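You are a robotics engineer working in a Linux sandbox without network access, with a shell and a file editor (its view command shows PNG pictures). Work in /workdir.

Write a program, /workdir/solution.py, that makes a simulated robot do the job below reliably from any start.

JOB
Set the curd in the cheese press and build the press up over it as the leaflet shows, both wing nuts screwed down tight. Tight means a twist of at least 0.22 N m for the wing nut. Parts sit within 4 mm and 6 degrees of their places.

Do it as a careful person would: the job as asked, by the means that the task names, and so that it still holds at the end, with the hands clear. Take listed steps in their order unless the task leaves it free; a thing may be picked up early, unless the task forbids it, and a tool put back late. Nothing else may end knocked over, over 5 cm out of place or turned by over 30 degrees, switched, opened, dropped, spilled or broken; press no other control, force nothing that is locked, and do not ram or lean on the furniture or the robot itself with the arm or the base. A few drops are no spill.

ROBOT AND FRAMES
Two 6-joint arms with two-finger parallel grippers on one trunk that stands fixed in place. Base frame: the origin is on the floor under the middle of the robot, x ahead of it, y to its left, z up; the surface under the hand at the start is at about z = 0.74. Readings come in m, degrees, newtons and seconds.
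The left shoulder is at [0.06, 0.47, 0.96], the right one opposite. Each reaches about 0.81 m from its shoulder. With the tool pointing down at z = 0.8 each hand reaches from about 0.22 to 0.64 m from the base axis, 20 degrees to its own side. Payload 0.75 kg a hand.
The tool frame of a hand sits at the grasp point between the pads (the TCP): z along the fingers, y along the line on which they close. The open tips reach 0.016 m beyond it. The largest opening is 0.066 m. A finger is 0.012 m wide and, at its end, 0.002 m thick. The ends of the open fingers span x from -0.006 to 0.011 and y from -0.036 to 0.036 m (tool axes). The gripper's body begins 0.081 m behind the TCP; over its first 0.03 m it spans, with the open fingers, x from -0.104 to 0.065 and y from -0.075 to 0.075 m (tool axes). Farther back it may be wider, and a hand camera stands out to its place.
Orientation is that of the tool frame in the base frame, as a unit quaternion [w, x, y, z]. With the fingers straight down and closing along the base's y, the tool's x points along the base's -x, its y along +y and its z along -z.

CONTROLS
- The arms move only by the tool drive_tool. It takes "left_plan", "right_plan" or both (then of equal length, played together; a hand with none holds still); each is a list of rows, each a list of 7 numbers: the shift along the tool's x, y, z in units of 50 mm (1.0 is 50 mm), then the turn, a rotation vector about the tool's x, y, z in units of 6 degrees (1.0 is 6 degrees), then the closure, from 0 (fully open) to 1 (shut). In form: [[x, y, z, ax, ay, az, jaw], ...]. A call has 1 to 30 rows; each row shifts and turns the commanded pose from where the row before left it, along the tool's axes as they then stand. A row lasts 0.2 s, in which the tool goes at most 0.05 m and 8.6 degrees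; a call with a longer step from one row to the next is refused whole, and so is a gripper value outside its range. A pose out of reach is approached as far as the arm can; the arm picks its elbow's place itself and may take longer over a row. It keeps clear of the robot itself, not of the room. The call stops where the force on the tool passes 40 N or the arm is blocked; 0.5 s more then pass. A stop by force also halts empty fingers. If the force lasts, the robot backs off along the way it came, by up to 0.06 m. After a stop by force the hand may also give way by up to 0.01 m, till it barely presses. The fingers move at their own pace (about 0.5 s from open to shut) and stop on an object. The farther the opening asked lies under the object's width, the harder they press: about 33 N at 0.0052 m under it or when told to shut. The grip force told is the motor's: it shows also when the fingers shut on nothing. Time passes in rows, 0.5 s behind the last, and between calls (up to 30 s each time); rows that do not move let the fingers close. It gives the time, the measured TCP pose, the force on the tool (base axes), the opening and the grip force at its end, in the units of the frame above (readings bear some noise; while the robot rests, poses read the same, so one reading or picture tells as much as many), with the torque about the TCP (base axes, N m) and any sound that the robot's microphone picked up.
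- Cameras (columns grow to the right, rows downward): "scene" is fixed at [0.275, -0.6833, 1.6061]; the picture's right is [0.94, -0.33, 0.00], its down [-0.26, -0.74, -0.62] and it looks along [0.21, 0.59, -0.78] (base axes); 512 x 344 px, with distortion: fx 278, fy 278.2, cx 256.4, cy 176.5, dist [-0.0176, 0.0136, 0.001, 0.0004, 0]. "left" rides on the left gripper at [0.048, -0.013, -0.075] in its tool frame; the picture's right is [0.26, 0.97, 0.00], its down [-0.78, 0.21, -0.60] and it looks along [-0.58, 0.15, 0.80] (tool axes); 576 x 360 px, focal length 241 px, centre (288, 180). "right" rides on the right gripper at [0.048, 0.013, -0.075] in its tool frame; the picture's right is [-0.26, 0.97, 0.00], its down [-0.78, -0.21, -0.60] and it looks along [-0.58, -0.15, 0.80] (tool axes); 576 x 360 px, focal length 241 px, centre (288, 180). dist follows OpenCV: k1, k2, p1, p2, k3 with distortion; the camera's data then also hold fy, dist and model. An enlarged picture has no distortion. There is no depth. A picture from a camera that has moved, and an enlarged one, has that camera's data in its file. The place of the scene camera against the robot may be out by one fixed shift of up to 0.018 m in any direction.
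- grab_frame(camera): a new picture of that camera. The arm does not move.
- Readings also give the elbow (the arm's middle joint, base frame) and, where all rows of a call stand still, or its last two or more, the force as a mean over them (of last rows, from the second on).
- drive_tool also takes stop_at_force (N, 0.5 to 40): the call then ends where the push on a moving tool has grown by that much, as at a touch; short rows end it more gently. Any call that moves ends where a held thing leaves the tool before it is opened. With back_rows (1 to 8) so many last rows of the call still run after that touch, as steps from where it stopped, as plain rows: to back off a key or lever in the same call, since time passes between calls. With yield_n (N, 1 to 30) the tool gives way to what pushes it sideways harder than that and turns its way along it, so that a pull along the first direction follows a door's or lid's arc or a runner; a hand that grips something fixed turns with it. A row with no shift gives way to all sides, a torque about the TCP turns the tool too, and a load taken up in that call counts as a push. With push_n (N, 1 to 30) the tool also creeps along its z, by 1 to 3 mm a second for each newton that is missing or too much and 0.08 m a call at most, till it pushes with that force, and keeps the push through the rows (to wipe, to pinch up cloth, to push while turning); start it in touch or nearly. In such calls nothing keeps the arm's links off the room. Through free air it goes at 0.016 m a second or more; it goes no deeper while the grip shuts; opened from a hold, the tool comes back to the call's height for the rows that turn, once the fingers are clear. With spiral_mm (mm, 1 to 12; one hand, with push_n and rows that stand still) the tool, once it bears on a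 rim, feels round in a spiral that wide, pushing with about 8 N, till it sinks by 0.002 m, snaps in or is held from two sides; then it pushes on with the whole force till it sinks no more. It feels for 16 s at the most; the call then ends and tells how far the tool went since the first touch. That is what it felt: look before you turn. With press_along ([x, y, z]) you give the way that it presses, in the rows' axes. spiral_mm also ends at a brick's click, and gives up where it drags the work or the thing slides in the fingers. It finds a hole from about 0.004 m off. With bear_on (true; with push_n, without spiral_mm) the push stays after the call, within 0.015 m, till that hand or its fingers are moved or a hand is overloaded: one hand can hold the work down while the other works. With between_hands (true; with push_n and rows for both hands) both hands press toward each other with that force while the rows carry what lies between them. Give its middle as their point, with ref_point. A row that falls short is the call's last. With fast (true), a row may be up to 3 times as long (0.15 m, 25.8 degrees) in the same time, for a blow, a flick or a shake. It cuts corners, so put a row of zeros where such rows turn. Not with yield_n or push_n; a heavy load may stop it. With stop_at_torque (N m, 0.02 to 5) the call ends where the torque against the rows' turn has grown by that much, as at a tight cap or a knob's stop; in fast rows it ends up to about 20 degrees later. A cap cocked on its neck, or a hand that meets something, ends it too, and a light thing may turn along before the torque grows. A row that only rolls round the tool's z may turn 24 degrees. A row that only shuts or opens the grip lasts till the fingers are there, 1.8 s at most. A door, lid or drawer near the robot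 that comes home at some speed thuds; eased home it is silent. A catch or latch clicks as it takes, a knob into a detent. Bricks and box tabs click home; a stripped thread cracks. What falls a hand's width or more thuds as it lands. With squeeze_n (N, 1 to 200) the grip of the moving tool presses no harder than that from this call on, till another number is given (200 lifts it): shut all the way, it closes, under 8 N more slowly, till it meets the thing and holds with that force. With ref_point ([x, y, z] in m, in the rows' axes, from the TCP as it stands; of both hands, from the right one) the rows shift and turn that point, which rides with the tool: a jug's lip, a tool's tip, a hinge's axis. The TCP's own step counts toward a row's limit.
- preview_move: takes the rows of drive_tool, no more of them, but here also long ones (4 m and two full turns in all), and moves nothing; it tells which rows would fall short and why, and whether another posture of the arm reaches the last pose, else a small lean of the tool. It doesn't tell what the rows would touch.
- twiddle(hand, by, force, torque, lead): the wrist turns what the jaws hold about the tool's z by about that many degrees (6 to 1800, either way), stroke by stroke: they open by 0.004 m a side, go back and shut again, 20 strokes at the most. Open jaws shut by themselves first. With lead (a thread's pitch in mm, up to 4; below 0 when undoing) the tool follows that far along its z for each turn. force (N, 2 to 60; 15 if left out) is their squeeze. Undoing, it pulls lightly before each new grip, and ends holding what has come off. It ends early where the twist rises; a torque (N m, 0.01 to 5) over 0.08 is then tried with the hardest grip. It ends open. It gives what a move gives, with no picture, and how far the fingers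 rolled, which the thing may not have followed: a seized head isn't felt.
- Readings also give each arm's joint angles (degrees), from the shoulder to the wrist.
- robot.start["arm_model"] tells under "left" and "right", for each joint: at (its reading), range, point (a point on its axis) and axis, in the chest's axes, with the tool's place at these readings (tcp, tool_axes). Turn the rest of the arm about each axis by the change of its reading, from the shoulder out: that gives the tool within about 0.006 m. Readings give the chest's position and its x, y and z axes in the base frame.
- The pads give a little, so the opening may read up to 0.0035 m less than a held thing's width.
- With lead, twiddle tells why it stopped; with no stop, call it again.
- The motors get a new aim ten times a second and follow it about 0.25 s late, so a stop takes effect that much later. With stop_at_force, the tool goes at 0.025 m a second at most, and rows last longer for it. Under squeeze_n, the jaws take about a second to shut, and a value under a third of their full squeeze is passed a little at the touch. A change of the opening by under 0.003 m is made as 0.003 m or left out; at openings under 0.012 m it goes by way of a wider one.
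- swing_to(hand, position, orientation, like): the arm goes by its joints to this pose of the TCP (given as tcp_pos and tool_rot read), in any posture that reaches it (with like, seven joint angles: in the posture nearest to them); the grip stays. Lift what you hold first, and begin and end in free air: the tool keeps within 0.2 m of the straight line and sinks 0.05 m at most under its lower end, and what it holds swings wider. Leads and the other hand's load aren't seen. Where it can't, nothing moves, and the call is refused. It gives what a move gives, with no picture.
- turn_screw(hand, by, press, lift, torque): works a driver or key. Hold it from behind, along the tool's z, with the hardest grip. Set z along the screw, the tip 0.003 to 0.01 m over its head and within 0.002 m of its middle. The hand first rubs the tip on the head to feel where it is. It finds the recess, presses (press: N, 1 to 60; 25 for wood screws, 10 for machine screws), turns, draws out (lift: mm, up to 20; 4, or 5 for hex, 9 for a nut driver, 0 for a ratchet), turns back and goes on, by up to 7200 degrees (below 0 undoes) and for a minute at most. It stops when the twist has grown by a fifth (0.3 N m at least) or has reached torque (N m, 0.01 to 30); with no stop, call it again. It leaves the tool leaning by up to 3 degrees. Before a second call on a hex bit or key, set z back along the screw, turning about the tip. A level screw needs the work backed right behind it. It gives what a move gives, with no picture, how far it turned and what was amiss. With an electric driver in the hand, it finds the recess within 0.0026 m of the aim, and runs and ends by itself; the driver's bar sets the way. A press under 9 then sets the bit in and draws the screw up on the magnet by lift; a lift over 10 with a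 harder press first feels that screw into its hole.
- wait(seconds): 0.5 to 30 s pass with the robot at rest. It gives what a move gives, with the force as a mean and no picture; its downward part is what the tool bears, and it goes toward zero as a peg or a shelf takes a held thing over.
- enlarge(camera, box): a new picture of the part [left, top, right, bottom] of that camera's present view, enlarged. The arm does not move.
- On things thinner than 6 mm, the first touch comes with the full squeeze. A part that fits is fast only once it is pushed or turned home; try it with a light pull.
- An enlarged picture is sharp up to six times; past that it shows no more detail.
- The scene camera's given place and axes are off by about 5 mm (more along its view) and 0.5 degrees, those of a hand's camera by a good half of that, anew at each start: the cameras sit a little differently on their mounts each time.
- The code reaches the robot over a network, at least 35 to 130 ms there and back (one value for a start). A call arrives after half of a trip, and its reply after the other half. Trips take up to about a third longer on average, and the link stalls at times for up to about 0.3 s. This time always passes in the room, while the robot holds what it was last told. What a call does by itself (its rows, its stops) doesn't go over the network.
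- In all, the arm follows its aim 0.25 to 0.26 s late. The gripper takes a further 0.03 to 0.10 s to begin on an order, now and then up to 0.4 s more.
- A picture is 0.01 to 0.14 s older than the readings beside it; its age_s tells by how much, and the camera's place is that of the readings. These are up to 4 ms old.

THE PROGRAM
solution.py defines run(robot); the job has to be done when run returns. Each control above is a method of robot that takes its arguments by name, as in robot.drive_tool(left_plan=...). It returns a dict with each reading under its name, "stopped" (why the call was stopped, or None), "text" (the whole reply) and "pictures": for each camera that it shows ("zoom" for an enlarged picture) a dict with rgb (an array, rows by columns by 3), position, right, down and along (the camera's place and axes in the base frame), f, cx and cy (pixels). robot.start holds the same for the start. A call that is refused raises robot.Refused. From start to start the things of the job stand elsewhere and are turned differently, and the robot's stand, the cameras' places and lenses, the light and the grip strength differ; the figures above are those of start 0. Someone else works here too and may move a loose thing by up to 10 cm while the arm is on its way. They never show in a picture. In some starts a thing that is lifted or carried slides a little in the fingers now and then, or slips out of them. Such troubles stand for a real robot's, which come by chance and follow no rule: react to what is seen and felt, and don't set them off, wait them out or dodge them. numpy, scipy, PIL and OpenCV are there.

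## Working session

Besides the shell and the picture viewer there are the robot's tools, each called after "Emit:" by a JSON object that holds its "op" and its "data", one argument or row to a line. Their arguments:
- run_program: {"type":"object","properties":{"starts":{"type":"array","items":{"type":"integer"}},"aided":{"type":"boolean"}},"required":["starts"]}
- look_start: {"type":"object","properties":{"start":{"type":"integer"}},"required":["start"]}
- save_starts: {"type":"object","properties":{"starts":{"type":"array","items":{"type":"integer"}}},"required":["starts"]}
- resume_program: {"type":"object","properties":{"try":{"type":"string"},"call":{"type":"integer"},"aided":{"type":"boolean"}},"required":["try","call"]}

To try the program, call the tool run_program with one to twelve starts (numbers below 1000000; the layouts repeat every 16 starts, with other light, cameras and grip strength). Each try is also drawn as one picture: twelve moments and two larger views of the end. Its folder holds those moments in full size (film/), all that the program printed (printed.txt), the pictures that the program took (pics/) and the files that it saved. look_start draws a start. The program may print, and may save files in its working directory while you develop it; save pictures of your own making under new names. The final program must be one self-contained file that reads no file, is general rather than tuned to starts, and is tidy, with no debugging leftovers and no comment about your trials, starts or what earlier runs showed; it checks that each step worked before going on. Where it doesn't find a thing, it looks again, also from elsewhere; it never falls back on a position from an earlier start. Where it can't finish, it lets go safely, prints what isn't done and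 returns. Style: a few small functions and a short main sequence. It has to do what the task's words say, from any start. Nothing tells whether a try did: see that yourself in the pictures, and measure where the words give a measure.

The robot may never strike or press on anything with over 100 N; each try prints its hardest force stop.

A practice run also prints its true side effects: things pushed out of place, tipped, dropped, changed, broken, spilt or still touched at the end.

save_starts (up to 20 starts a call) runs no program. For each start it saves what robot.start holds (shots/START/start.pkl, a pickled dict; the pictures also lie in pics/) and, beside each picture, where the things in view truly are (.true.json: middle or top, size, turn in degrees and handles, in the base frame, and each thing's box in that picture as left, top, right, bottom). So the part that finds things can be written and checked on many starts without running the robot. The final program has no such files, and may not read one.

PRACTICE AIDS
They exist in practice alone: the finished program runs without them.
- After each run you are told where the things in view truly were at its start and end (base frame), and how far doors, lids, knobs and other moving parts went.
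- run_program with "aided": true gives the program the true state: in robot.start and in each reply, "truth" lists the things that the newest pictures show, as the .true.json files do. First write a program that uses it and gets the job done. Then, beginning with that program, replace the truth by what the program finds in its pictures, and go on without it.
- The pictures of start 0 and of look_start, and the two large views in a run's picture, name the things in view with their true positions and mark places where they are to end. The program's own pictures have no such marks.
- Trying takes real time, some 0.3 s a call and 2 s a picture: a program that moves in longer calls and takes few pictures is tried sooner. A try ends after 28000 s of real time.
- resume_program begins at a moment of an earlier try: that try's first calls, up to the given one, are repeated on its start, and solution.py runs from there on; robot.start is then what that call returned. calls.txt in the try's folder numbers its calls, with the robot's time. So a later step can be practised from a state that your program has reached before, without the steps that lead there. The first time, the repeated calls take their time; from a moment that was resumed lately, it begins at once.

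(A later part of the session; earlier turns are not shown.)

```bash
cd /workdir && ls && wc -l src/*.py && cat tools/build.py
```

```text
pics
runs
shots
solution.py
src
src_old24
src_old26
src_old31
src_old34
src_old35
start0
tools
   178 src/a_geom.py
   168 src/b_view.py
   132 src/c_parts.py
   133 src/c_scan.py
    38 src/d_kin.py
   130 src/e_arm.py
    50 src/f_cal.py
   188 src/g_plan.py
   200 src/h_move.py
   202 src/h_survey.py
   211 src/i_fit.py
   101 src/j_nuts.py
   113 src/k_pull.py
    96 src/z_main.py
  1940 total
import glob,sys,base64
args=[a for a in sys.argv[1:] if not a.endswith('.pkl')]; cks=[a for a in sys.argv[1:] if a.endswith('.pkl')]
src=''.join(open(f).read() for f in sorted(glob.glob('/workdir/src/*.py')))
for f in args: src+='\n\n'+open(f).read()
if args: src+='\nCHECKPOINT=%r\n'%(base64.b64encode(open(cks[0],'rb').read()) if cks else None)
open('/workdir/solution.py','w').write(src); compile(src,'solution.py','exec'); print(len(src.splitlines()),'lines')
```

```bash
cd /workdir && cat src/z_main.py && cat tools/dbg.py && cat tools/sum.sh tools/lg.sh
```

```text
# ---------------------------------------------------------------- the job

def put_aside(bench, arm):
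    """Frees a hand: what it holds goes onto the table, and it withdraws."""
    if arm.load:
        thing = arm.load[0]
        raise_hand(arm, lift_for(thing, bench.things))
        for pose in resting_places(thing.kind, without(bench.things, thing)):
            if len(tools_for(bench, arm, thing, pose, NEARLY, LIFT, present_grip(arm))):
                set_down(bench, arm, pose)
                thing.lost = not examine(bench, thing)
                return
        raise Trouble(f"there is no room to put the {thing.kind} down")
    if length(place_of(arm.rest - arm.pose)) > 0.03:
        raise_hand(arm, max(min(TABLE + TALLEST + 0.05 - place_of(arm.pose)[2], 0.1), 0))


def withdraw(bench):
    for arm in bench.arms:
        put_aside(bench, arm)
    for arm in bench.arms:
        park(bench, arm)


def recover(bench):
    """Frees the hands, measures the press again and looks for the parts that have gone astray, nearby first."""
    for arm in bench.arms:
        put_aside(bench, arm)
    places = [place_of(thing.pose) for thing in bench.things if thing.lost and not thing.fitted]
    spots = [np.r_[place[:2], TABLE] for place in places]
    bench.things = [thing for thing in bench.things if thing.fitted or not thing.lost]
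    bench.keep_above(PARTS_HEIGHT)
    if not examine(bench, bench.base):
        raise Trouble("the base is not where it was")
    for board in bench.all("board"):
        if any(length(place - middle_of(board)) < 0.2 for place in places):
            examine(bench, board)
    step = STEPS[min(sum(thing.fitted for thing in bench.things), len(STEPS)) - 1]
    hunches = [Thing(step.kind, at_height(bench, step, height)) for height in sorted({step.foot, max(min(step.entry, LEDGE), step.foot)})
               if any(length(place - place_of(at_height(bench, step, step.entry))) < 0.12 for place in places)]
    nearby = [tile for tile in TILES if any(length(tile - spot) < 0.2 for spot in spots)]
    survey(bench, 2 * spots + places, nearby, TILES, TILES, hunches=hunches)


def persist(bench, action, *arguments, remedy=recover):
    """Does something, and after each mishap tries the remedy and begins again."""
    for attempt in range(ATTEMPTS):
        try:
            if attempt:
                remedy(bench)
            return action(bench, *arguments)
        except Trouble:
            if attempt == ATTEMPTS - 1:
                raise


def get_bearings(bench):
    """Finds the tall things and measures the arms against the press's base."""
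    bench.keep_above(TALLEST)
    withdraw(bench)
    find_tall_things(bench)
    bench.keep_above(PARTS_HEIGHT)
    for arm in bench.arms:
        arm.sightings = []
    for arm in bench.arms:
        measure_arm(bench, arm)
    measure_leaflet(bench)


def take_stock(bench):
    persist(bench, get_bearings, remedy=withdraw)
    persist(bench, survey, TILES, TILES)


def run(robot):
    bench, doing = Bench(robot), "finding the parts"
    try:
        take_stock(bench)
        for step in STEPS:
            doing = f"fitting a {step.kind}"
            persist(bench, fit_part, step)
            persist(bench, bring_within_reach)
        doing = "screwing the nuts down"
        for nut in bench.all("nut"):
            persist(bench, run_down, nut)
        persist(bench, tighten, bench.all("nut"))
    except (Trouble, robot.Refused) as trouble:
        print(f"Not done from {doing} on: {trouble}.")
    for arm in bench.arms:
        try:
            put_aside(bench, arm)
            park(bench, arm)
        except (Trouble, robot.Refused) as trouble:
            print(f"The {arm.side} hand could not withdraw: {trouble}.")
# development only: logs by wrapping
import pickle,time,os,traceback
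np.set_printoptions(precision=2,suppress=True,linewidth=200)
N=[0]; U=np.array([1e3,1e3,1e3,1,1,1]); CALLS=[0]; LAST={}; G=globals()
_print=print
def print(*a):
    with open('log.txt','a') as f: _print(*a,file=f)
def overlay(view,items,name):
    im=np.clip(view.colours,0,255).astype(np.uint8).copy()
    for k,(solids,pose) in enumerate(items):
        for u in view.outline(solids,pose,5)[1]:
            x,y=int(round(u[0])),int(round(u[1]))
            if 0<=y<im.shape[0] and 0<=x<im.shape[1]: im[y:y+2,x:x+2]=[(0,255,0),(255,0,255),(0,255,255)][k%3]
    N[0]+=1; cv2.imwrite('o%04d_%s.jpg'%(N[0],name),im[:,:,::-1],[1,88]); return N[0]
def wrap(f):
    inner=G[f.__name__[1:]]; G[f.__name__[1:]]=lambda *a,**k:f(inner,*a,**k)
QUIET=[0]
@wrap
def _locate(f,thing,guesses,views,spread,*a):
    r=f(thing,guesses,views,spread,*a)
    if not QUIET[0]:
        for v in views[-2:]: n=overlay(v.of(thing),[(thing.solids,r[1])],thing.kind)
        print('  o%d'%n,thing.kind,'match %.2f'%r[0],'step',step_between(guesses[0],r[1])*U,'call',CALLS[0])
    return r
@wrap
def _pick_out(f,mosaic,kind,things,count,**k):
    QUIET[0]+=1; r=f(mosaic,kind,things,count,**k); QUIET[0]-=1
    print('  o0 picked',kind,['%.2f(%.0f,%.0f,%.0f)'%(s,*(place_of(t.pose)-TABLE*Z)*1e3) for s,t in r[:5]]); return r
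@wrap
def _examine(f,bench,thing):
    p=thing.pose; r=f(bench,thing); print('  examined',thing.kind,r,where(thing),'moved',(place_of(thing.pose-p)*1e3).round(),'call',CALLS[0]); return r
@wrap
def _close_finds(f,bench,thing,kinds):
    r=f(bench,thing,kinds); print('  close',thing.kind,(middle_of(thing)*1e3-[0,0,740]).round(),'->',['%s %.2f %s'%(t.kind,s,where(t)) for s,t in best(r,1)],'call',CALLS[0]); return r
def where(t): return '%s tilt %.0f yaw %.0f'%(((place_of(t.pose)-TABLE*Z)*1e3).round(),tilt(t.pose),heading(t.pose))
@wrap
def _plan_step(f,bench,step):
    t,arm,g,stop=r=f(bench,step); print('PLAN',step.kind,where(t),arm.side,'lean',round(180-tilt(g.pose)),(place_of(g.pose)*1e3).round(),'final' if stop is None else 'via %s'%place_of(stop),'call',CALLS[0]); return r
@wrap
def _look_at_load(f,bench,arm,slip,swings=(0,)):
    s=f(bench,arm,slip,swings)
    if slip==.5: t=arm.load[0]; print('  sink %.1f'%foot_height(t),(step_between(LAST['mouth'],t.pose)*U)[[0,1,3,4,5]],'F',arm.force,'m %.2f'%s,'o%d'%N[0],'call',CALLS[0])
    return s
@wrap
def _find_mouth(f,bench,arm,step):
    m=LAST['mouth']=f(bench,arm,step); print('  mouth',place_of(m-at_height(bench,step,step.entry))*1e3,'q',arm.angles.round()); checkpoint(bench,'mouth',step=STEPS.index(step),mouth=m); return m
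@wrap
def _check_seat(f,bench,thing,step):
    try: f(bench,thing,step)
    finally: report(bench.robot)
@wrap
def _sight_on_press(f,bench,thing,guesses):
    f(bench,thing,guesses); print('  sighted',thing.kind,'foot %.1f'%foot_height(thing),(apply(inverse(bench.base.pose),place_of(thing.pose))*1e3).round(1),'tilt %.1f'%tilt(thing.pose),'o%d'%N[0])
@wrap
def _persist(f,bench,action,*a,**k):
    if action is G['fit_part']: checkpoint(bench,'step',step=STEPS.index(a[0]))
    if action is G['run_down']: checkpoint(bench,'step',step=12)
    if action is G['tighten']: checkpoint(bench,'step',step=13)
    return f(bench,action,*a,**k)
@wrap
def _pull_press(f,bench,end,way,arm,tool):
    print('PULL',where(bench.base),end,way,arm.side,'expect',(lambda p:(place_of(p),heading(p)))(trailed(bench.base,end,way)[-1]),'call',CALLS[0]); f(bench,end,way,arm,tool); report(bench.robot)
@wrap
def _plan_drag(f,bench,bar):
    r=f(bench,bar); print('DRAG',where(bar),[(a.side,place_of(t),t[:3,2],w) for a,t,w in r],'call',CALLS[0]); return r
@wrap
def _stroke(f,bench,arm,nut,lean):
    h=heading(nut.pose); z=foot_height(nut); r=f(bench,arm,nut,lean)
    T=[t for t in LAST.get('zoom') or [] if t['name'] in('wing nut','brass washer') and length(np.array(t['centre'][:2])-nut.pose[:2,3])<.02]
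    print('  stroke',arm.side,lean,'from z %.1f yaw %.0f'%(z,h),'seen',LAST['seen'],r,'end torque',LAST.get('tq'),'true before',[(round(t['foot_top_z'][0]*1e3-740),t['yaw'],t['tilt']) for t in T],'call',CALLS[0],'t %.0f'%(time.time()-T0)); return r
@wrap
def _look_at_nut(f,bench,arm,nut):
    p=f(bench,arm,nut); LAST['seen']=(step_between(nut.pose,p)*U)[[0,1,2,5]].round(1); return p
@wrap
def _twist_home(f,arm):
    q=arm.angles[5]; r=f(arm); print('  twist',r,arm.torque,'went %.1f'%(arm.angles[5]-q)); return r
@wrap
def _measure_arm(f,bench,arm):
    f(bench,arm); print('calibrated',arm.side,len(arm.sightings),where(bench.base),arm.flaws[:6],'call',CALLS[0])
@wrap
def _find_tall_things(f,bench):
    f(bench); print('tall',[(t.kind,where(t)) for t in bench.things],'call',CALLS[0])
@wrap
def _survey(f,bench,*r,**k):
    try: f(bench,*r,**k)
    finally: compare(bench)
def compare(bench):
    T=bench.robot.truth
    if not T: return print('SURVEY',[(t.kind,where(t)) for t in bench.things if not t.fitted])
    b=[u for u in T if 'base' in u['name']]; d=(np.array(b[0]['centre'])-place_of(bench.base.pose))*[1,1,0] if b else 0; out=[]
    for t in bench.things:
        c=apply(t.pose,np.mean(bounds(t.solids),0))+d; e=[length((c-u['centre'])[:2])*1e3 for u in T if u['name'].split()[-1]==t.kind]
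        if not t.fitted: out.append('%s %s'%(t.kind,'%.0f'%min(e) if e else '?'))
    print('SURVEY errors',', '.join(out),'call',CALLS[0],'t %.0f'%(time.time()-T0))
T0=time.time()
_init=Trouble.__init__
def _new(s,*a): _init(s,*a); print('TROUBLE',*a,'call',CALLS[0],'in',[f.name for f in traceback.extract_stack()[:-1] if f.name[0] not in '_<'][-4:])
Trouble.__init__=_new
CAP=6500
class Cap(Exception): pass
class Spy:
    def __init__(s,r): s.r=r; s.start=r.start; s.Refused=r.Refused; s.truth=r.start.get('truth')
    def __getattr__(s,n):
        def f(*a,**k):
            if time.time()-T0>CAP: print('CAP reached'); raise Cap()
            CALLS[0]+=1; o=getattr(s.r,n)(*a,**k); LAST['reply']=o
            if n=='enlarge': LAST['zoom']=o.get('truth')
            if 'stop_at_torque' in k: LAST['tq']=o[('left' if 'left_plan' in k else 'right')+'_torque'][2]
            if o.get('truth') and n=='grab_frame': s.truth=o['truth']
            if o.get('stopped'):
                side='left' if 'left_plan' in k else 'right'; print('  STOPPED call',CALLS[0],o['stopped'][:80],'of',len(k.get(side+'_plan',())),o[side+'_tcp_pos'],o[side+'_joint angles'])
            if 'out of reach' in o['text']: print('  SHORT call',CALLS[0],[l for l in o['text'].splitlines() if 'out of reach' in l][0][:300])
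            for w in('thud','click','crack','sound','heard'):
                if w in o['text'] : print('  SOUND call',CALLS[0],[l for l in o['text'].splitlines() if w in l][:1]); break
            return o
        return f
def report(robot,base_name='press base'):
    if not robot.truth: return
    robot.grab_frame(camera='scene'); T=robot.truth; b=[t for t in T if t['name']==base_name]
    if not b: return
    b=b[0]; B=shift(*b['centre'][:2],TABLE)@turn(Z,b['yaw'])
    on=sorted([t for t in T if t is not b and (abs(apply(inverse(B),t['centre'])[:2])<[.13,.085]).all()],key=lambda t:t['foot_top_z'][0])
    print('  TRUTH',b['centre'][:2],b['yaw'],*['%s%s/%s'%(t['name'].split()[-1],(apply(inverse(B),[*t['centre'][:2],t['foot_top_z'][0]])*1e3).round().astype(int).tolist(),t['tilt']) for t in on[-3:]],'t %.0f'%(time.time()-T0))
def checkpoint(bench,tag,**extra):
    arms=[{k:v for k,v in a.__dict__.items() if k not in('robot','reply','load')}|dict(load=a.load and (bench.things.index(a.load[0]),a.load[1])) for a in bench.arms]
    pickle.dump(dict(call=CALLS[0],arms=arms,things=[{k:v for k,v in t.__dict__.items() if k!='solids'} for t in bench.things],extra=extra),open('ck%04d_%s%s.pkl'%(CALLS[0],tag,extra.get('step','')),'wb'))
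def restore(bench,c):
    CALLS[0]=c['call']
    for d in c['things']: t=Thing(d['kind'],d['pose']); t.__dict__.update(d); bench.things.append(t)
    bench.base=bench.all('base')[0]
    for a,d in zip(bench.arms,c['arms']): a.__dict__.update(d); a.load=d['load'] and (bench.things[d['load'][0]],d['load'][1])
    return c['extra']
LOOKS=[]
def state(bench):
    return dict(arms=[dict(readings=a.readings,flaws=a.flaws,opening=a.opening,force=a.force,load=a.load and (bench.things.index(a.load[0]),a.load[1])) for a in bench.arms],things=[{k:v for k,v in t.__dict__.items() if k!='solids'} for t in bench.things])
@wrap
def _look(f,bench,arm,points):
    v=f(bench,arm,points); names=[f.name for f in traceback.extract_stack()[:-1] if f.name[0] not in '_<'][-5:]
    with open('looks.pkl','ab') as o: pickle.dump(dict(call=CALLS[0],side=arm.side,by=names,truth=LAST.get('zoom'),**state(bench)),o)
    return v
@wrap
def _measure_leaflet(f,bench):
    try: f(bench)
    finally: print('leaflet',where(bench.all('leaflet')[0]),[(t['centre'],t['yaw']) for t in LAST.get('zoom') or [] if t['name']=='leaflet'],'call',CALLS[0])
@wrap
def _spot_leaflet(f,*a):
    r=f(*a); print('  o0 leaflet %.2f'%r[0],place_of(r[1]),round(heading(r[1]))); return r
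@wrap
def _take_stock(f,bench):
    if not CHECKPOINT: return f(bench)
    import base64; k=restore(bench,pickle.loads(base64.b64decode(CHECKPOINT)))['step']; LAST['skip']=STEPS[:k]
@wrap
def _fit_part(f,bench,step):
    if step not in LAST.get('skip',()): f(bench,step)
@wrap
def _run(f,robot):
    robot=Spy(robot)
    try: f(robot)
    except Cap: G['CAP']+=100
    except Exception: print(traceback.format_exc()); raise
    report(robot); print('END',CALLS,'t %.0f'%(time.time()-T0))
#!/bin/bash
# one-line story of each try of a run
for r in /workdir/runs/$1_start*; do echo "== $(basename $r)"; grep -E "^PLAN|^PULL|^DRAG|TROUBLE|  sink|^END|CAP|STOPPED|SHORT|Not done|SOUND|Error" $r/log.txt | awk '/^PLAN/{if(p)print p, "sinks", n; p=$0; n=0; next} /sink/{n++; next} {if(p)print p, "sinks", n; p=""; print}' | sed -e 's/  */ /g' -e 's/PLAN \([a-z]*\) .* \(l\|r\)\(eft\|ight\) lean \([-0-9]*\).* \(final\|via\).* sinks/\1 \2\4 \5/' -e 's/ final//' -e 's/TROUBLE \(.*\) call \([0-9]*\).*/!\1 @\2/' -e 's/STOPPED call \([0-9]*\).*hand): \(.\{18\}\).*/STOP@\1 \2/' -e 's/PULL.*/PULL/' -e 's/^DRAG.*/DRAG/' -e 's/SOUND call \([0-9]*\).*/SOUND@\1/' | tr '\n' ';' | cut -c1-2200; echo; done
#!/bin/bash
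# lg.sh RUN [FROM] [HIDE]: log from the first line that matches, without overlays
f=/workdir/runs/$1/log.txt
awk "/${2:-.}/{f=1} f" $f | grep -v -E "${3:-^  o[0-9]+ }" | sed -e 's/drive_tool stopped//' -e 's/  */ /g' | cut -c1-230
```

```bash
cd /workdir && python3 tools/build.py tools/dbg.py && cat src/a_geom.py src/b_view.py
```

```text
2105 lines
import collections
import copy
import functools
import itertools
import math

import cv2
import numpy as np
from scipy import ndimage, optimize, spatial
from scipy.sparse import csgraph
from scipy.spatial.transform import Rotation

MM = 0.001
TABLE = 0.74
X, Y, Z = np.eye(3)
CHANCE = np.random.default_rng(0)


class Trouble(Exception):
    """A step did not work."""


# ---------------------------------------------------------------- poses (4 x 4 matrices)

def shift(x=0.0, y=0.0, z=0.0):
    pose = np.eye(4)
    pose[:3, 3] = x, y, z
    return pose


def turn(axis, degrees):
    pose = np.eye(4)
    pose[:3, :3] = cv2.Rodrigues(np.asarray(axis, float) * math.radians(degrees))[0]
    return pose


def place_of(pose):
    return pose[:3, 3]


def apply(pose, points):
    return np.asarray(points) @ pose[:3, :3].T + pose[:3, 3]


def inverse(pose):
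    result = np.eye(4)
    result[:3, :3] = pose[:3, :3].T
    result[:3, 3] = -pose[:3, :3].T @ pose[:3, 3]
    return result


def nudged(pose, step):
    """The pose shifted by step[:3] (m) and turned about its own origin by step[3:] (degrees), in base axes."""
    result = turn(step[3:], 1) @ pose
    result[:3, 3] = pose[:3, 3] + step[:3]
    return result


def step_between(start, end):
    """The step that nudges start to end."""
    spin = Rotation.from_matrix(end[:3, :3] @ start[:3, :3].T).as_rotvec(degrees=True)
    return np.concatenate([end[:3, 3] - start[:3, 3], spin])


def heading(pose):
    return math.degrees(math.atan2(pose[1, 0], pose[0, 0]))


def tilt(pose):
    """The angle between the pose's z axis and the upright."""
    return math.degrees(math.acos(np.clip(pose[2, 2], -1, 1)))


def best(scored, count=1):
    """The first few of the tuples, ordered by the score that each begins with."""
    return sorted(scored, key=lambda entry: -entry[0])[:count]


def length(vector):
    return np.linalg.norm(vector, axis=-1)


def unit(vector):
    return vector / (length(vector)[..., None] + 1e-12)


# ---------------------------------------------------------------- solids, given in mm

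class Tube:
    """An upright cylinder, with a bore or without."""

    def __init__(self, radius, bottom, top, bore=0.0, at=(0, 0), rims=(0, 1)):
        self.radius, self.bore, self.heights = radius * MM, bore * MM, np.array([bottom, top]) * MM
        self.at, self.rims = np.array([*at, 0]) * MM, rims
        self.corners = self.at + np.c_[[[-self.radius] * 2, [self.radius] * 2], self.heights]

    def edges(self, eye, spacing):
        """Points on the rims and on the outline seen from the eye, and the edge's direction at each."""
        for radius in filter(None, (self.radius, self.bore)):
            angles = np.linspace(0, 2 * np.pi, int(np.clip(6.3 * radius / spacing, 16, 96)), endpoint=False)
            outward = np.c_[np.cos(angles), np.sin(angles), 0 * angles]
            for rim in self.rims:
                yield self.at + radius * outward + self.heights[rim] * Z, outward[:, [1, 0, 2]] * [-1, 1, 0]
        x, y, _ = eye - self.at
        if math.hypot(x, y) > 1.05 * self.radius:
            for side in (-1, 1):
                angle = math.atan2(y, x) + side * math.acos(self.radius / math.hypot(x, y))
                foot = self.at + self.radius * np.array([math.cos(angle), math.sin(angle), 0])
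                yield segment(foot + self.heights[0] * Z, foot + self.heights[1] * Z, spacing)

    def hides(self, points, eye, margin):
        """Which points' lines of sight pass through the tube, grown by the margin."""
        start, ray = points - self.at, eye - points + 1e-9
        cuts = (self.heights + [-margin, margin] - start[:, 2:]) / ray[:, 2:]
        enter, leave = np.maximum(cuts.min(1), 0), np.minimum(cuts.max(1), 1)
        a, b, c = (ray[:, :2] ** 2).sum(1), (start * ray)[:, :2].sum(1), (start[:, :2] ** 2).sum(1)
        nearest, *ends = (a * t * t + 2 * b * t + c for t in (np.clip(-b / a, enter, leave), enter, leave))
        in_wall = np.maximum(*ends) > (self.bore - margin) ** 2 if self.bore else True
        return (enter < leave) & (nearest < (self.radius + margin) ** 2) & in_wall

    def distance(self, points):
        out = length(points[..., :2] - self.at[:2])
        across = np.maximum(out - self.radius, self.bore - out if self.bore else -1)
        along = np.maximum(self.heights[0] - points[..., 2], points[..., 2] - self.heights[1])
        return np.where((across > 0) & (along > 0), np.hypot(across, along), np.maximum(across, along))


class Block:
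    """A convex solid between two polygons of as many corners."""

    def __init__(self, first, second):
        first, second = np.array(first) * MM, np.array(second) * MM
        self.corners = np.r_[first, second]
        self.lines = [*zip(first, np.roll(first, 1, 0)), *zip(second, np.roll(second, 1, 0)), *zip(first, second)]
        self.faces = np.unique(spatial.ConvexHull(self.corners).equations.round(6), axis=0)

    def edges(self, eye, spacing):
        return (segment(a, b, spacing) for a, b in self.lines)

    def hides(self, points, eye, margin):
        outside = points @ self.faces[:, :3].T + self.faces[:, 3] - margin
        rate = (eye - points) @ self.faces[:, :3].T + 1e-12
        enter, leave = np.where(rate < 0, -outside / rate, 0).max(1), np.where(rate > 0, -outside / rate, 1).min(1)
        return np.maximum(enter, 0) < np.minimum(leave, 1)

    def distance(self, points):
        return (points @ self.faces[:, :3].T + self.faces[:, 3]).max(-1)


def box(xs, ys, zs):
    ring = [(xs[0], ys[0]), (xs[1], ys[0]), (xs[1], ys[1]), (xs[0], ys[1])]
    return Block(*([(x, y, z) for x, y in ring] for z in zs))


def bounds(solids):
    corners = np.concatenate([solid.corners for solid in solids])
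    return corners.min(0), corners.max(0)


def segment(a, b, spacing):
    count = min(int(length(b - a) / spacing + 0.5), 24)
    return a + (b - a) * (np.arange(count)[:, None] + 0.5) / max(count, 1), np.tile(unit(b - a), (count, 1))


def hidden(solids, pose, points, eye, margin):
    points, eye = apply(inverse(pose), points), apply(inverse(pose), eye)
    return np.any([solid.hides(points, eye, margin) for solid in solids], axis=0)


def screened(things, points, eyes, margin):
    """Which points are hidden by the things, from one eye or from one for each point."""
    covered, rays = np.zeros(len(points), bool), unit(points - eyes)
    for thing in things:
        low, high = bounds(thing.solids)
        near = length(np.cross(apply(thing.pose, (low + high) / 2) - points, rays)) < length(high - low) / 2 + margin
        if near.any():
            covered[near] |= hidden(thing.solids, thing.pose, points[near], np.broadcast_to(eyes, points.shape)[near], margin)
    return covered


# ---------------------------------------------------------------- fitting solids to pictures

SURPRISE = 0.004  # what a fit has to gain in its match for each squared spread that it strays from the guess


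class View:
    """A picture, the pose of its camera, and the things that may stand in front of what is looked for."""

    def __init__(self, picture, camera, screens=()):
        self.camera, self.screens = camera, list(screens)
        self.focal, self.centre = picture["f"], np.array([picture["cx"], picture["cy"]]) - 0.5
        self.colours = cv2.GaussianBlur(picture["rgb"].astype(np.float32), (0, 0), 0.7)
        self.size = np.array(self.colours.shape[1::-1])
        gx, gy = (cv2.Sobel(self.colours, -1, *order, scale=1 / 8) for order in ((1, 0), (0, 1)))
        xx, xy, yy = ((a * b).sum(2) for a, b in ((gx, gx), (gx, gy), (gy, gy)))
        faint = (1.5 + 0.03 * cv2.blur(self.colours.sum(2) / 3, (5, 5))) ** 2
        self.grain = np.dstack([xx - yy, 2 * xy]) / (xx + yy + faint)[..., None]

    @property
    def eye(self):
        return place_of(self.camera)

    def of(self, thing):
        """The same view, with this thing no longer a screen."""
        view = copy.copy(self)
        view.screens = [screen for screen in self.screens if screen is not thing]
        return view

    def pixels(self):
        return np.stack(np.meshgrid(*map(np.arange, self.size)), -1)

    def project(self, points):
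        local = apply(inverse(self.camera), points)
        return self.centre + self.focal * local[..., :2] / np.maximum(local[..., 2:], 1e-3)

    def ray(self, pixels):
        flat = (np.asarray(pixels, float) - self.centre) / self.focal
        return unit(np.concatenate([flat, np.ones_like(flat[..., :1])], -1) @ self.camera[:3, :3].T)

    def shows(self, points, border=2):
        pixels = self.project(points)
        seen = ((pixels >= border) & (pixels < self.size - border)).all(-1)
        seen[seen] = ~screened(self.screens, points[seen], self.eye, 2 * MM)
        return seen

    def outline(self, solids, pose, spacing=4):
        """The solids' visible edge points, their pixels and the edges' normals in the picture."""
        eye = apply(inverse(pose), self.eye)
        edges = [edge for solid in solids for edge in solid.edges(eye, spacing * length(eye) / self.focal)]
        points, ways = (np.concatenate(part) for part in zip(*edges))
        points, ways = apply(pose, points), ways @ pose[:3, :3].T
        strides = np.minimum(length(np.diff(self.project(points), axis=0, prepend=0)), 12)
        seen = np.diff(np.cumsum(strides) // np.clip(strides.sum() / 300, spacing / 2, 10), prepend=-1) > 0
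        seen[seen] = self.shows(points[seen])
        seen[seen] = ~hidden(solids, pose, points[seen], self.eye, -0.1 * MM)
        points, ways, pixels = points[seen], ways[seen], self.project(points[seen])
        return points, pixels, unit(self.project(points + 1e-4 * ways) - pixels)[:, ::-1] * [1, -1]

    def find_edges(self, pixels, normals, reach):
        """How far along its normal the likeliest edge lies from each pixel, and how clear it is (0 to 1)."""
        steps = np.arange(-reach - 1, reach + 1.1, 0.5)
        line = pixels[:, None] + steps[:, None] * normals[:, None]
        profile = sum(sample(self.colours, line + side * normals[:, None, ::-1] * [1, -1]) for side in (-1, 0, 1)) / 3
        slope = length(profile[:, 2:] - profile[:, :-2])
        clear = slope / (slope + 2.5 + 0.04 * profile[:, 1:-1].mean(2))
        before, here, after = slope[:, :-2], slope[:, 1:-1], slope[:, 2:]
        merit = clear[:, 1:-1] ** 2 * np.exp(-(steps[2:-2] / reach) ** 2) * ((here >= before) & (here > after))
        best = np.arange(len(pixels)), merit.argmax(1)
        finer = 0.25 * (before - after)[best] / np.minimum((before - 2 * here + after)[best], -1e-6)
        return steps[2:-2][best[1]] + np.clip(finer, -0.25, 0.25), clear[:, 1:-1][best] * (merit[best] > 0)

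    def slopes(self, points, normals, pivot):
        """Pixels moved along the normals for each part of a step about the pivot."""
        local = apply(inverse(self.camera), points)
        push = np.c_[normals, -(normals * local[:, :2]).sum(1) / local[:, 2]] * self.focal / local[:, 2:]
        push = push @ self.camera[:3, :3].T
        return np.c_[push, np.radians(np.cross(points - pivot, push))]

    def agreement(self, pixels, normals, blur=0.0):
        """How well the picture's edges run as the given ones do: near 0 by chance, 1 at best."""
        grain = cv2.GaussianBlur(self.grain, (0, 0), blur) if blur else self.grain
        x, y = normals[..., 0], normals[..., 1]
        return (sample(grain, pixels) * np.stack([x * x - y * y, 2 * x * y], -1)).sum(-1)


def enlarged(robot, name, camera, focal, frame, points):
    """The named camera's view, enlarged round the points."""
    local = apply(inverse(camera), points)
    pixels = frame / 2 + focal * local[:, :2] / np.maximum(local[:, 2:], 0.02)
    low, high = np.clip([pixels.min(0), pixels.max(0)], 0, frame)
    size = frame * np.clip(((high - low) / frame).max(), 1 / 6, 0.95)
    corner = np.clip((low + high - size) / 2, 0, frame - size)
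    return View(robot.enlarge(camera=name, box=[int(v) for v in (*corner, *corner + size)])["pictures"]["zoom"], camera)


def sample(image, pixels):
    """The image's values at an array of pixels, which need not be whole."""
    flat = np.asarray(pixels, np.float32).reshape(-1, 2)
    padded = np.resize(flat, (len(flat) // 1024 + 1, 1024, 2))
    values = cv2.remap(image, padded, None, cv2.INTER_LINEAR, borderMode=cv2.BORDER_REPLICATE)
    return values.reshape(-1, *image.shape[2:])[:len(flat)].reshape(*np.shape(pixels)[:-1], *image.shape[2:])


def spread_of(across, up, lean, spin):
    """A spread of poses (its columns are independent, likely steps), from millimetres and degrees."""
    return np.diag([across * MM, across * MM, up * MM, lean, lean, spin])


def refine(solids, pose, views, spread, prior=None, reaches=(6, 4, 3, 2, 2, 1.5)):
    """The pose that lays the solids' edges on those of the views, within about the spread of the prior.
    Also gives what the views alone know about it (an inverse covariance)."""
    prior, stiffness = pose if prior is None else prior, np.linalg.inv(spread @ spread.T)
    knowledge = np.zeros((6, 6))
    for reach in reaches:
        rows = []
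        for view in views:
            points, pixels, normals = view.outline(solids, pose)
            if len(points):
                noise = math.hypot(0.4, 0.15 * MM * view.focal / length(place_of(pose) - view.eye))
                rows.append(np.c_[view.slopes(points, normals, place_of(pose)),
                                  *view.find_edges(pixels, normals, reach), np.full(len(points), 3 * noise)])
        if not rows:
            break
        slopes, (gaps, clear, noise) = np.concatenate(rows)[:, :6], np.concatenate(rows)[:, 6:].T
        step, pull = np.zeros(6), stiffness @ step_between(pose, prior)
        for _ in range(4):
            weights = clear ** 2 / (1 + ((gaps - slopes @ step) / (0.4 * reach)) ** 2) ** 2 / noise ** 2
            knowledge = slopes.T * weights @ slopes
            step = np.linalg.solve(knowledge + stiffness, slopes.T * weights @ gaps + pull)
        pose = nudged(pose, step)
    return pose, knowledge


def match(solids, pose, views):
    """How well the solids at this pose agree with the views (0 to 1)."""
    scores = np.concatenate([view.agreement(*view.outline(solids, pose)[1:]) for view in views])
    return scores.sum() / (len(scores) + 12)


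def slide(solids, pose, view, radius, count=1):
    """The poses, at the same distance and up to radius pixels off, at which the solids best suit the view."""
    _, pixels, normals = view.outline(solids, pose)
    keep = np.linspace(0, len(pixels) - 1, min(len(pixels), 250)).astype(int)
    stride = max(1.0, radius / 24)
    grid = np.arange(-radius, radius + 0.1, stride)
    offsets = np.stack(np.meshgrid(grid, grid), -1)
    scores = view.agreement(pixels[keep] + offsets[:, :, None], normals[keep], 0.7 * stride).sum(-1) / (len(keep) + 3)
    peaks = np.argwhere(scores == ndimage.maximum_filter(scores, 5))
    peaks = peaks[np.argsort(-scores[tuple(peaks.T)])[:count]]
    ray = place_of(pose) - view.eye
    middle = pixels.mean(0) if len(pixels) else view.centre
    swings = [np.degrees(np.cross(view.ray(middle), view.ray(middle + offsets[tuple(peak)]))) for peak in peaks]
    return [(scores[tuple(peak)], shift(*np.cross(np.radians(swing), ray)) @ pose) for peak, swing in zip(peaks, swings)]


def scatter(solids, pose, views, spread):
    """Poses within about the spread that suit the views, with rough scores: the ends of many short random climbs."""
    draws, outlines = np.zeros((40, 6)), [[part[::1 + len(part) // 80] for part in view.outline(solids, pose)] for view in views]
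    for reach, blur in ((1.2, 3), (0.5, 2.5), (0.3, 2), (0.15, 1.5)):
        draws = draws[:, None] + reach * CHANCE.normal(size=(len(draws), 25, 6)) * (np.arange(25) > 0)[:, None]
        scores = -SURPRISE * length(draws) ** 2
        for view, (points, pixels, normals) in zip(views, outlines):
            moves = [draws @ (view.slopes(points, way + 0 * normals, place_of(pose)) @ spread).T for way in np.eye(2)]
            scores += view.agreement(pixels + np.stack(moves, -1), normals, blur).sum(-1) / (len(points) + 3) / len(views)
        draws, scores = draws[np.arange(len(draws)), scores.argmax(1)], scores.max(1)
    return [(score, nudged(pose, spread @ draw)) for score, draw in zip(scores, draws)]
```

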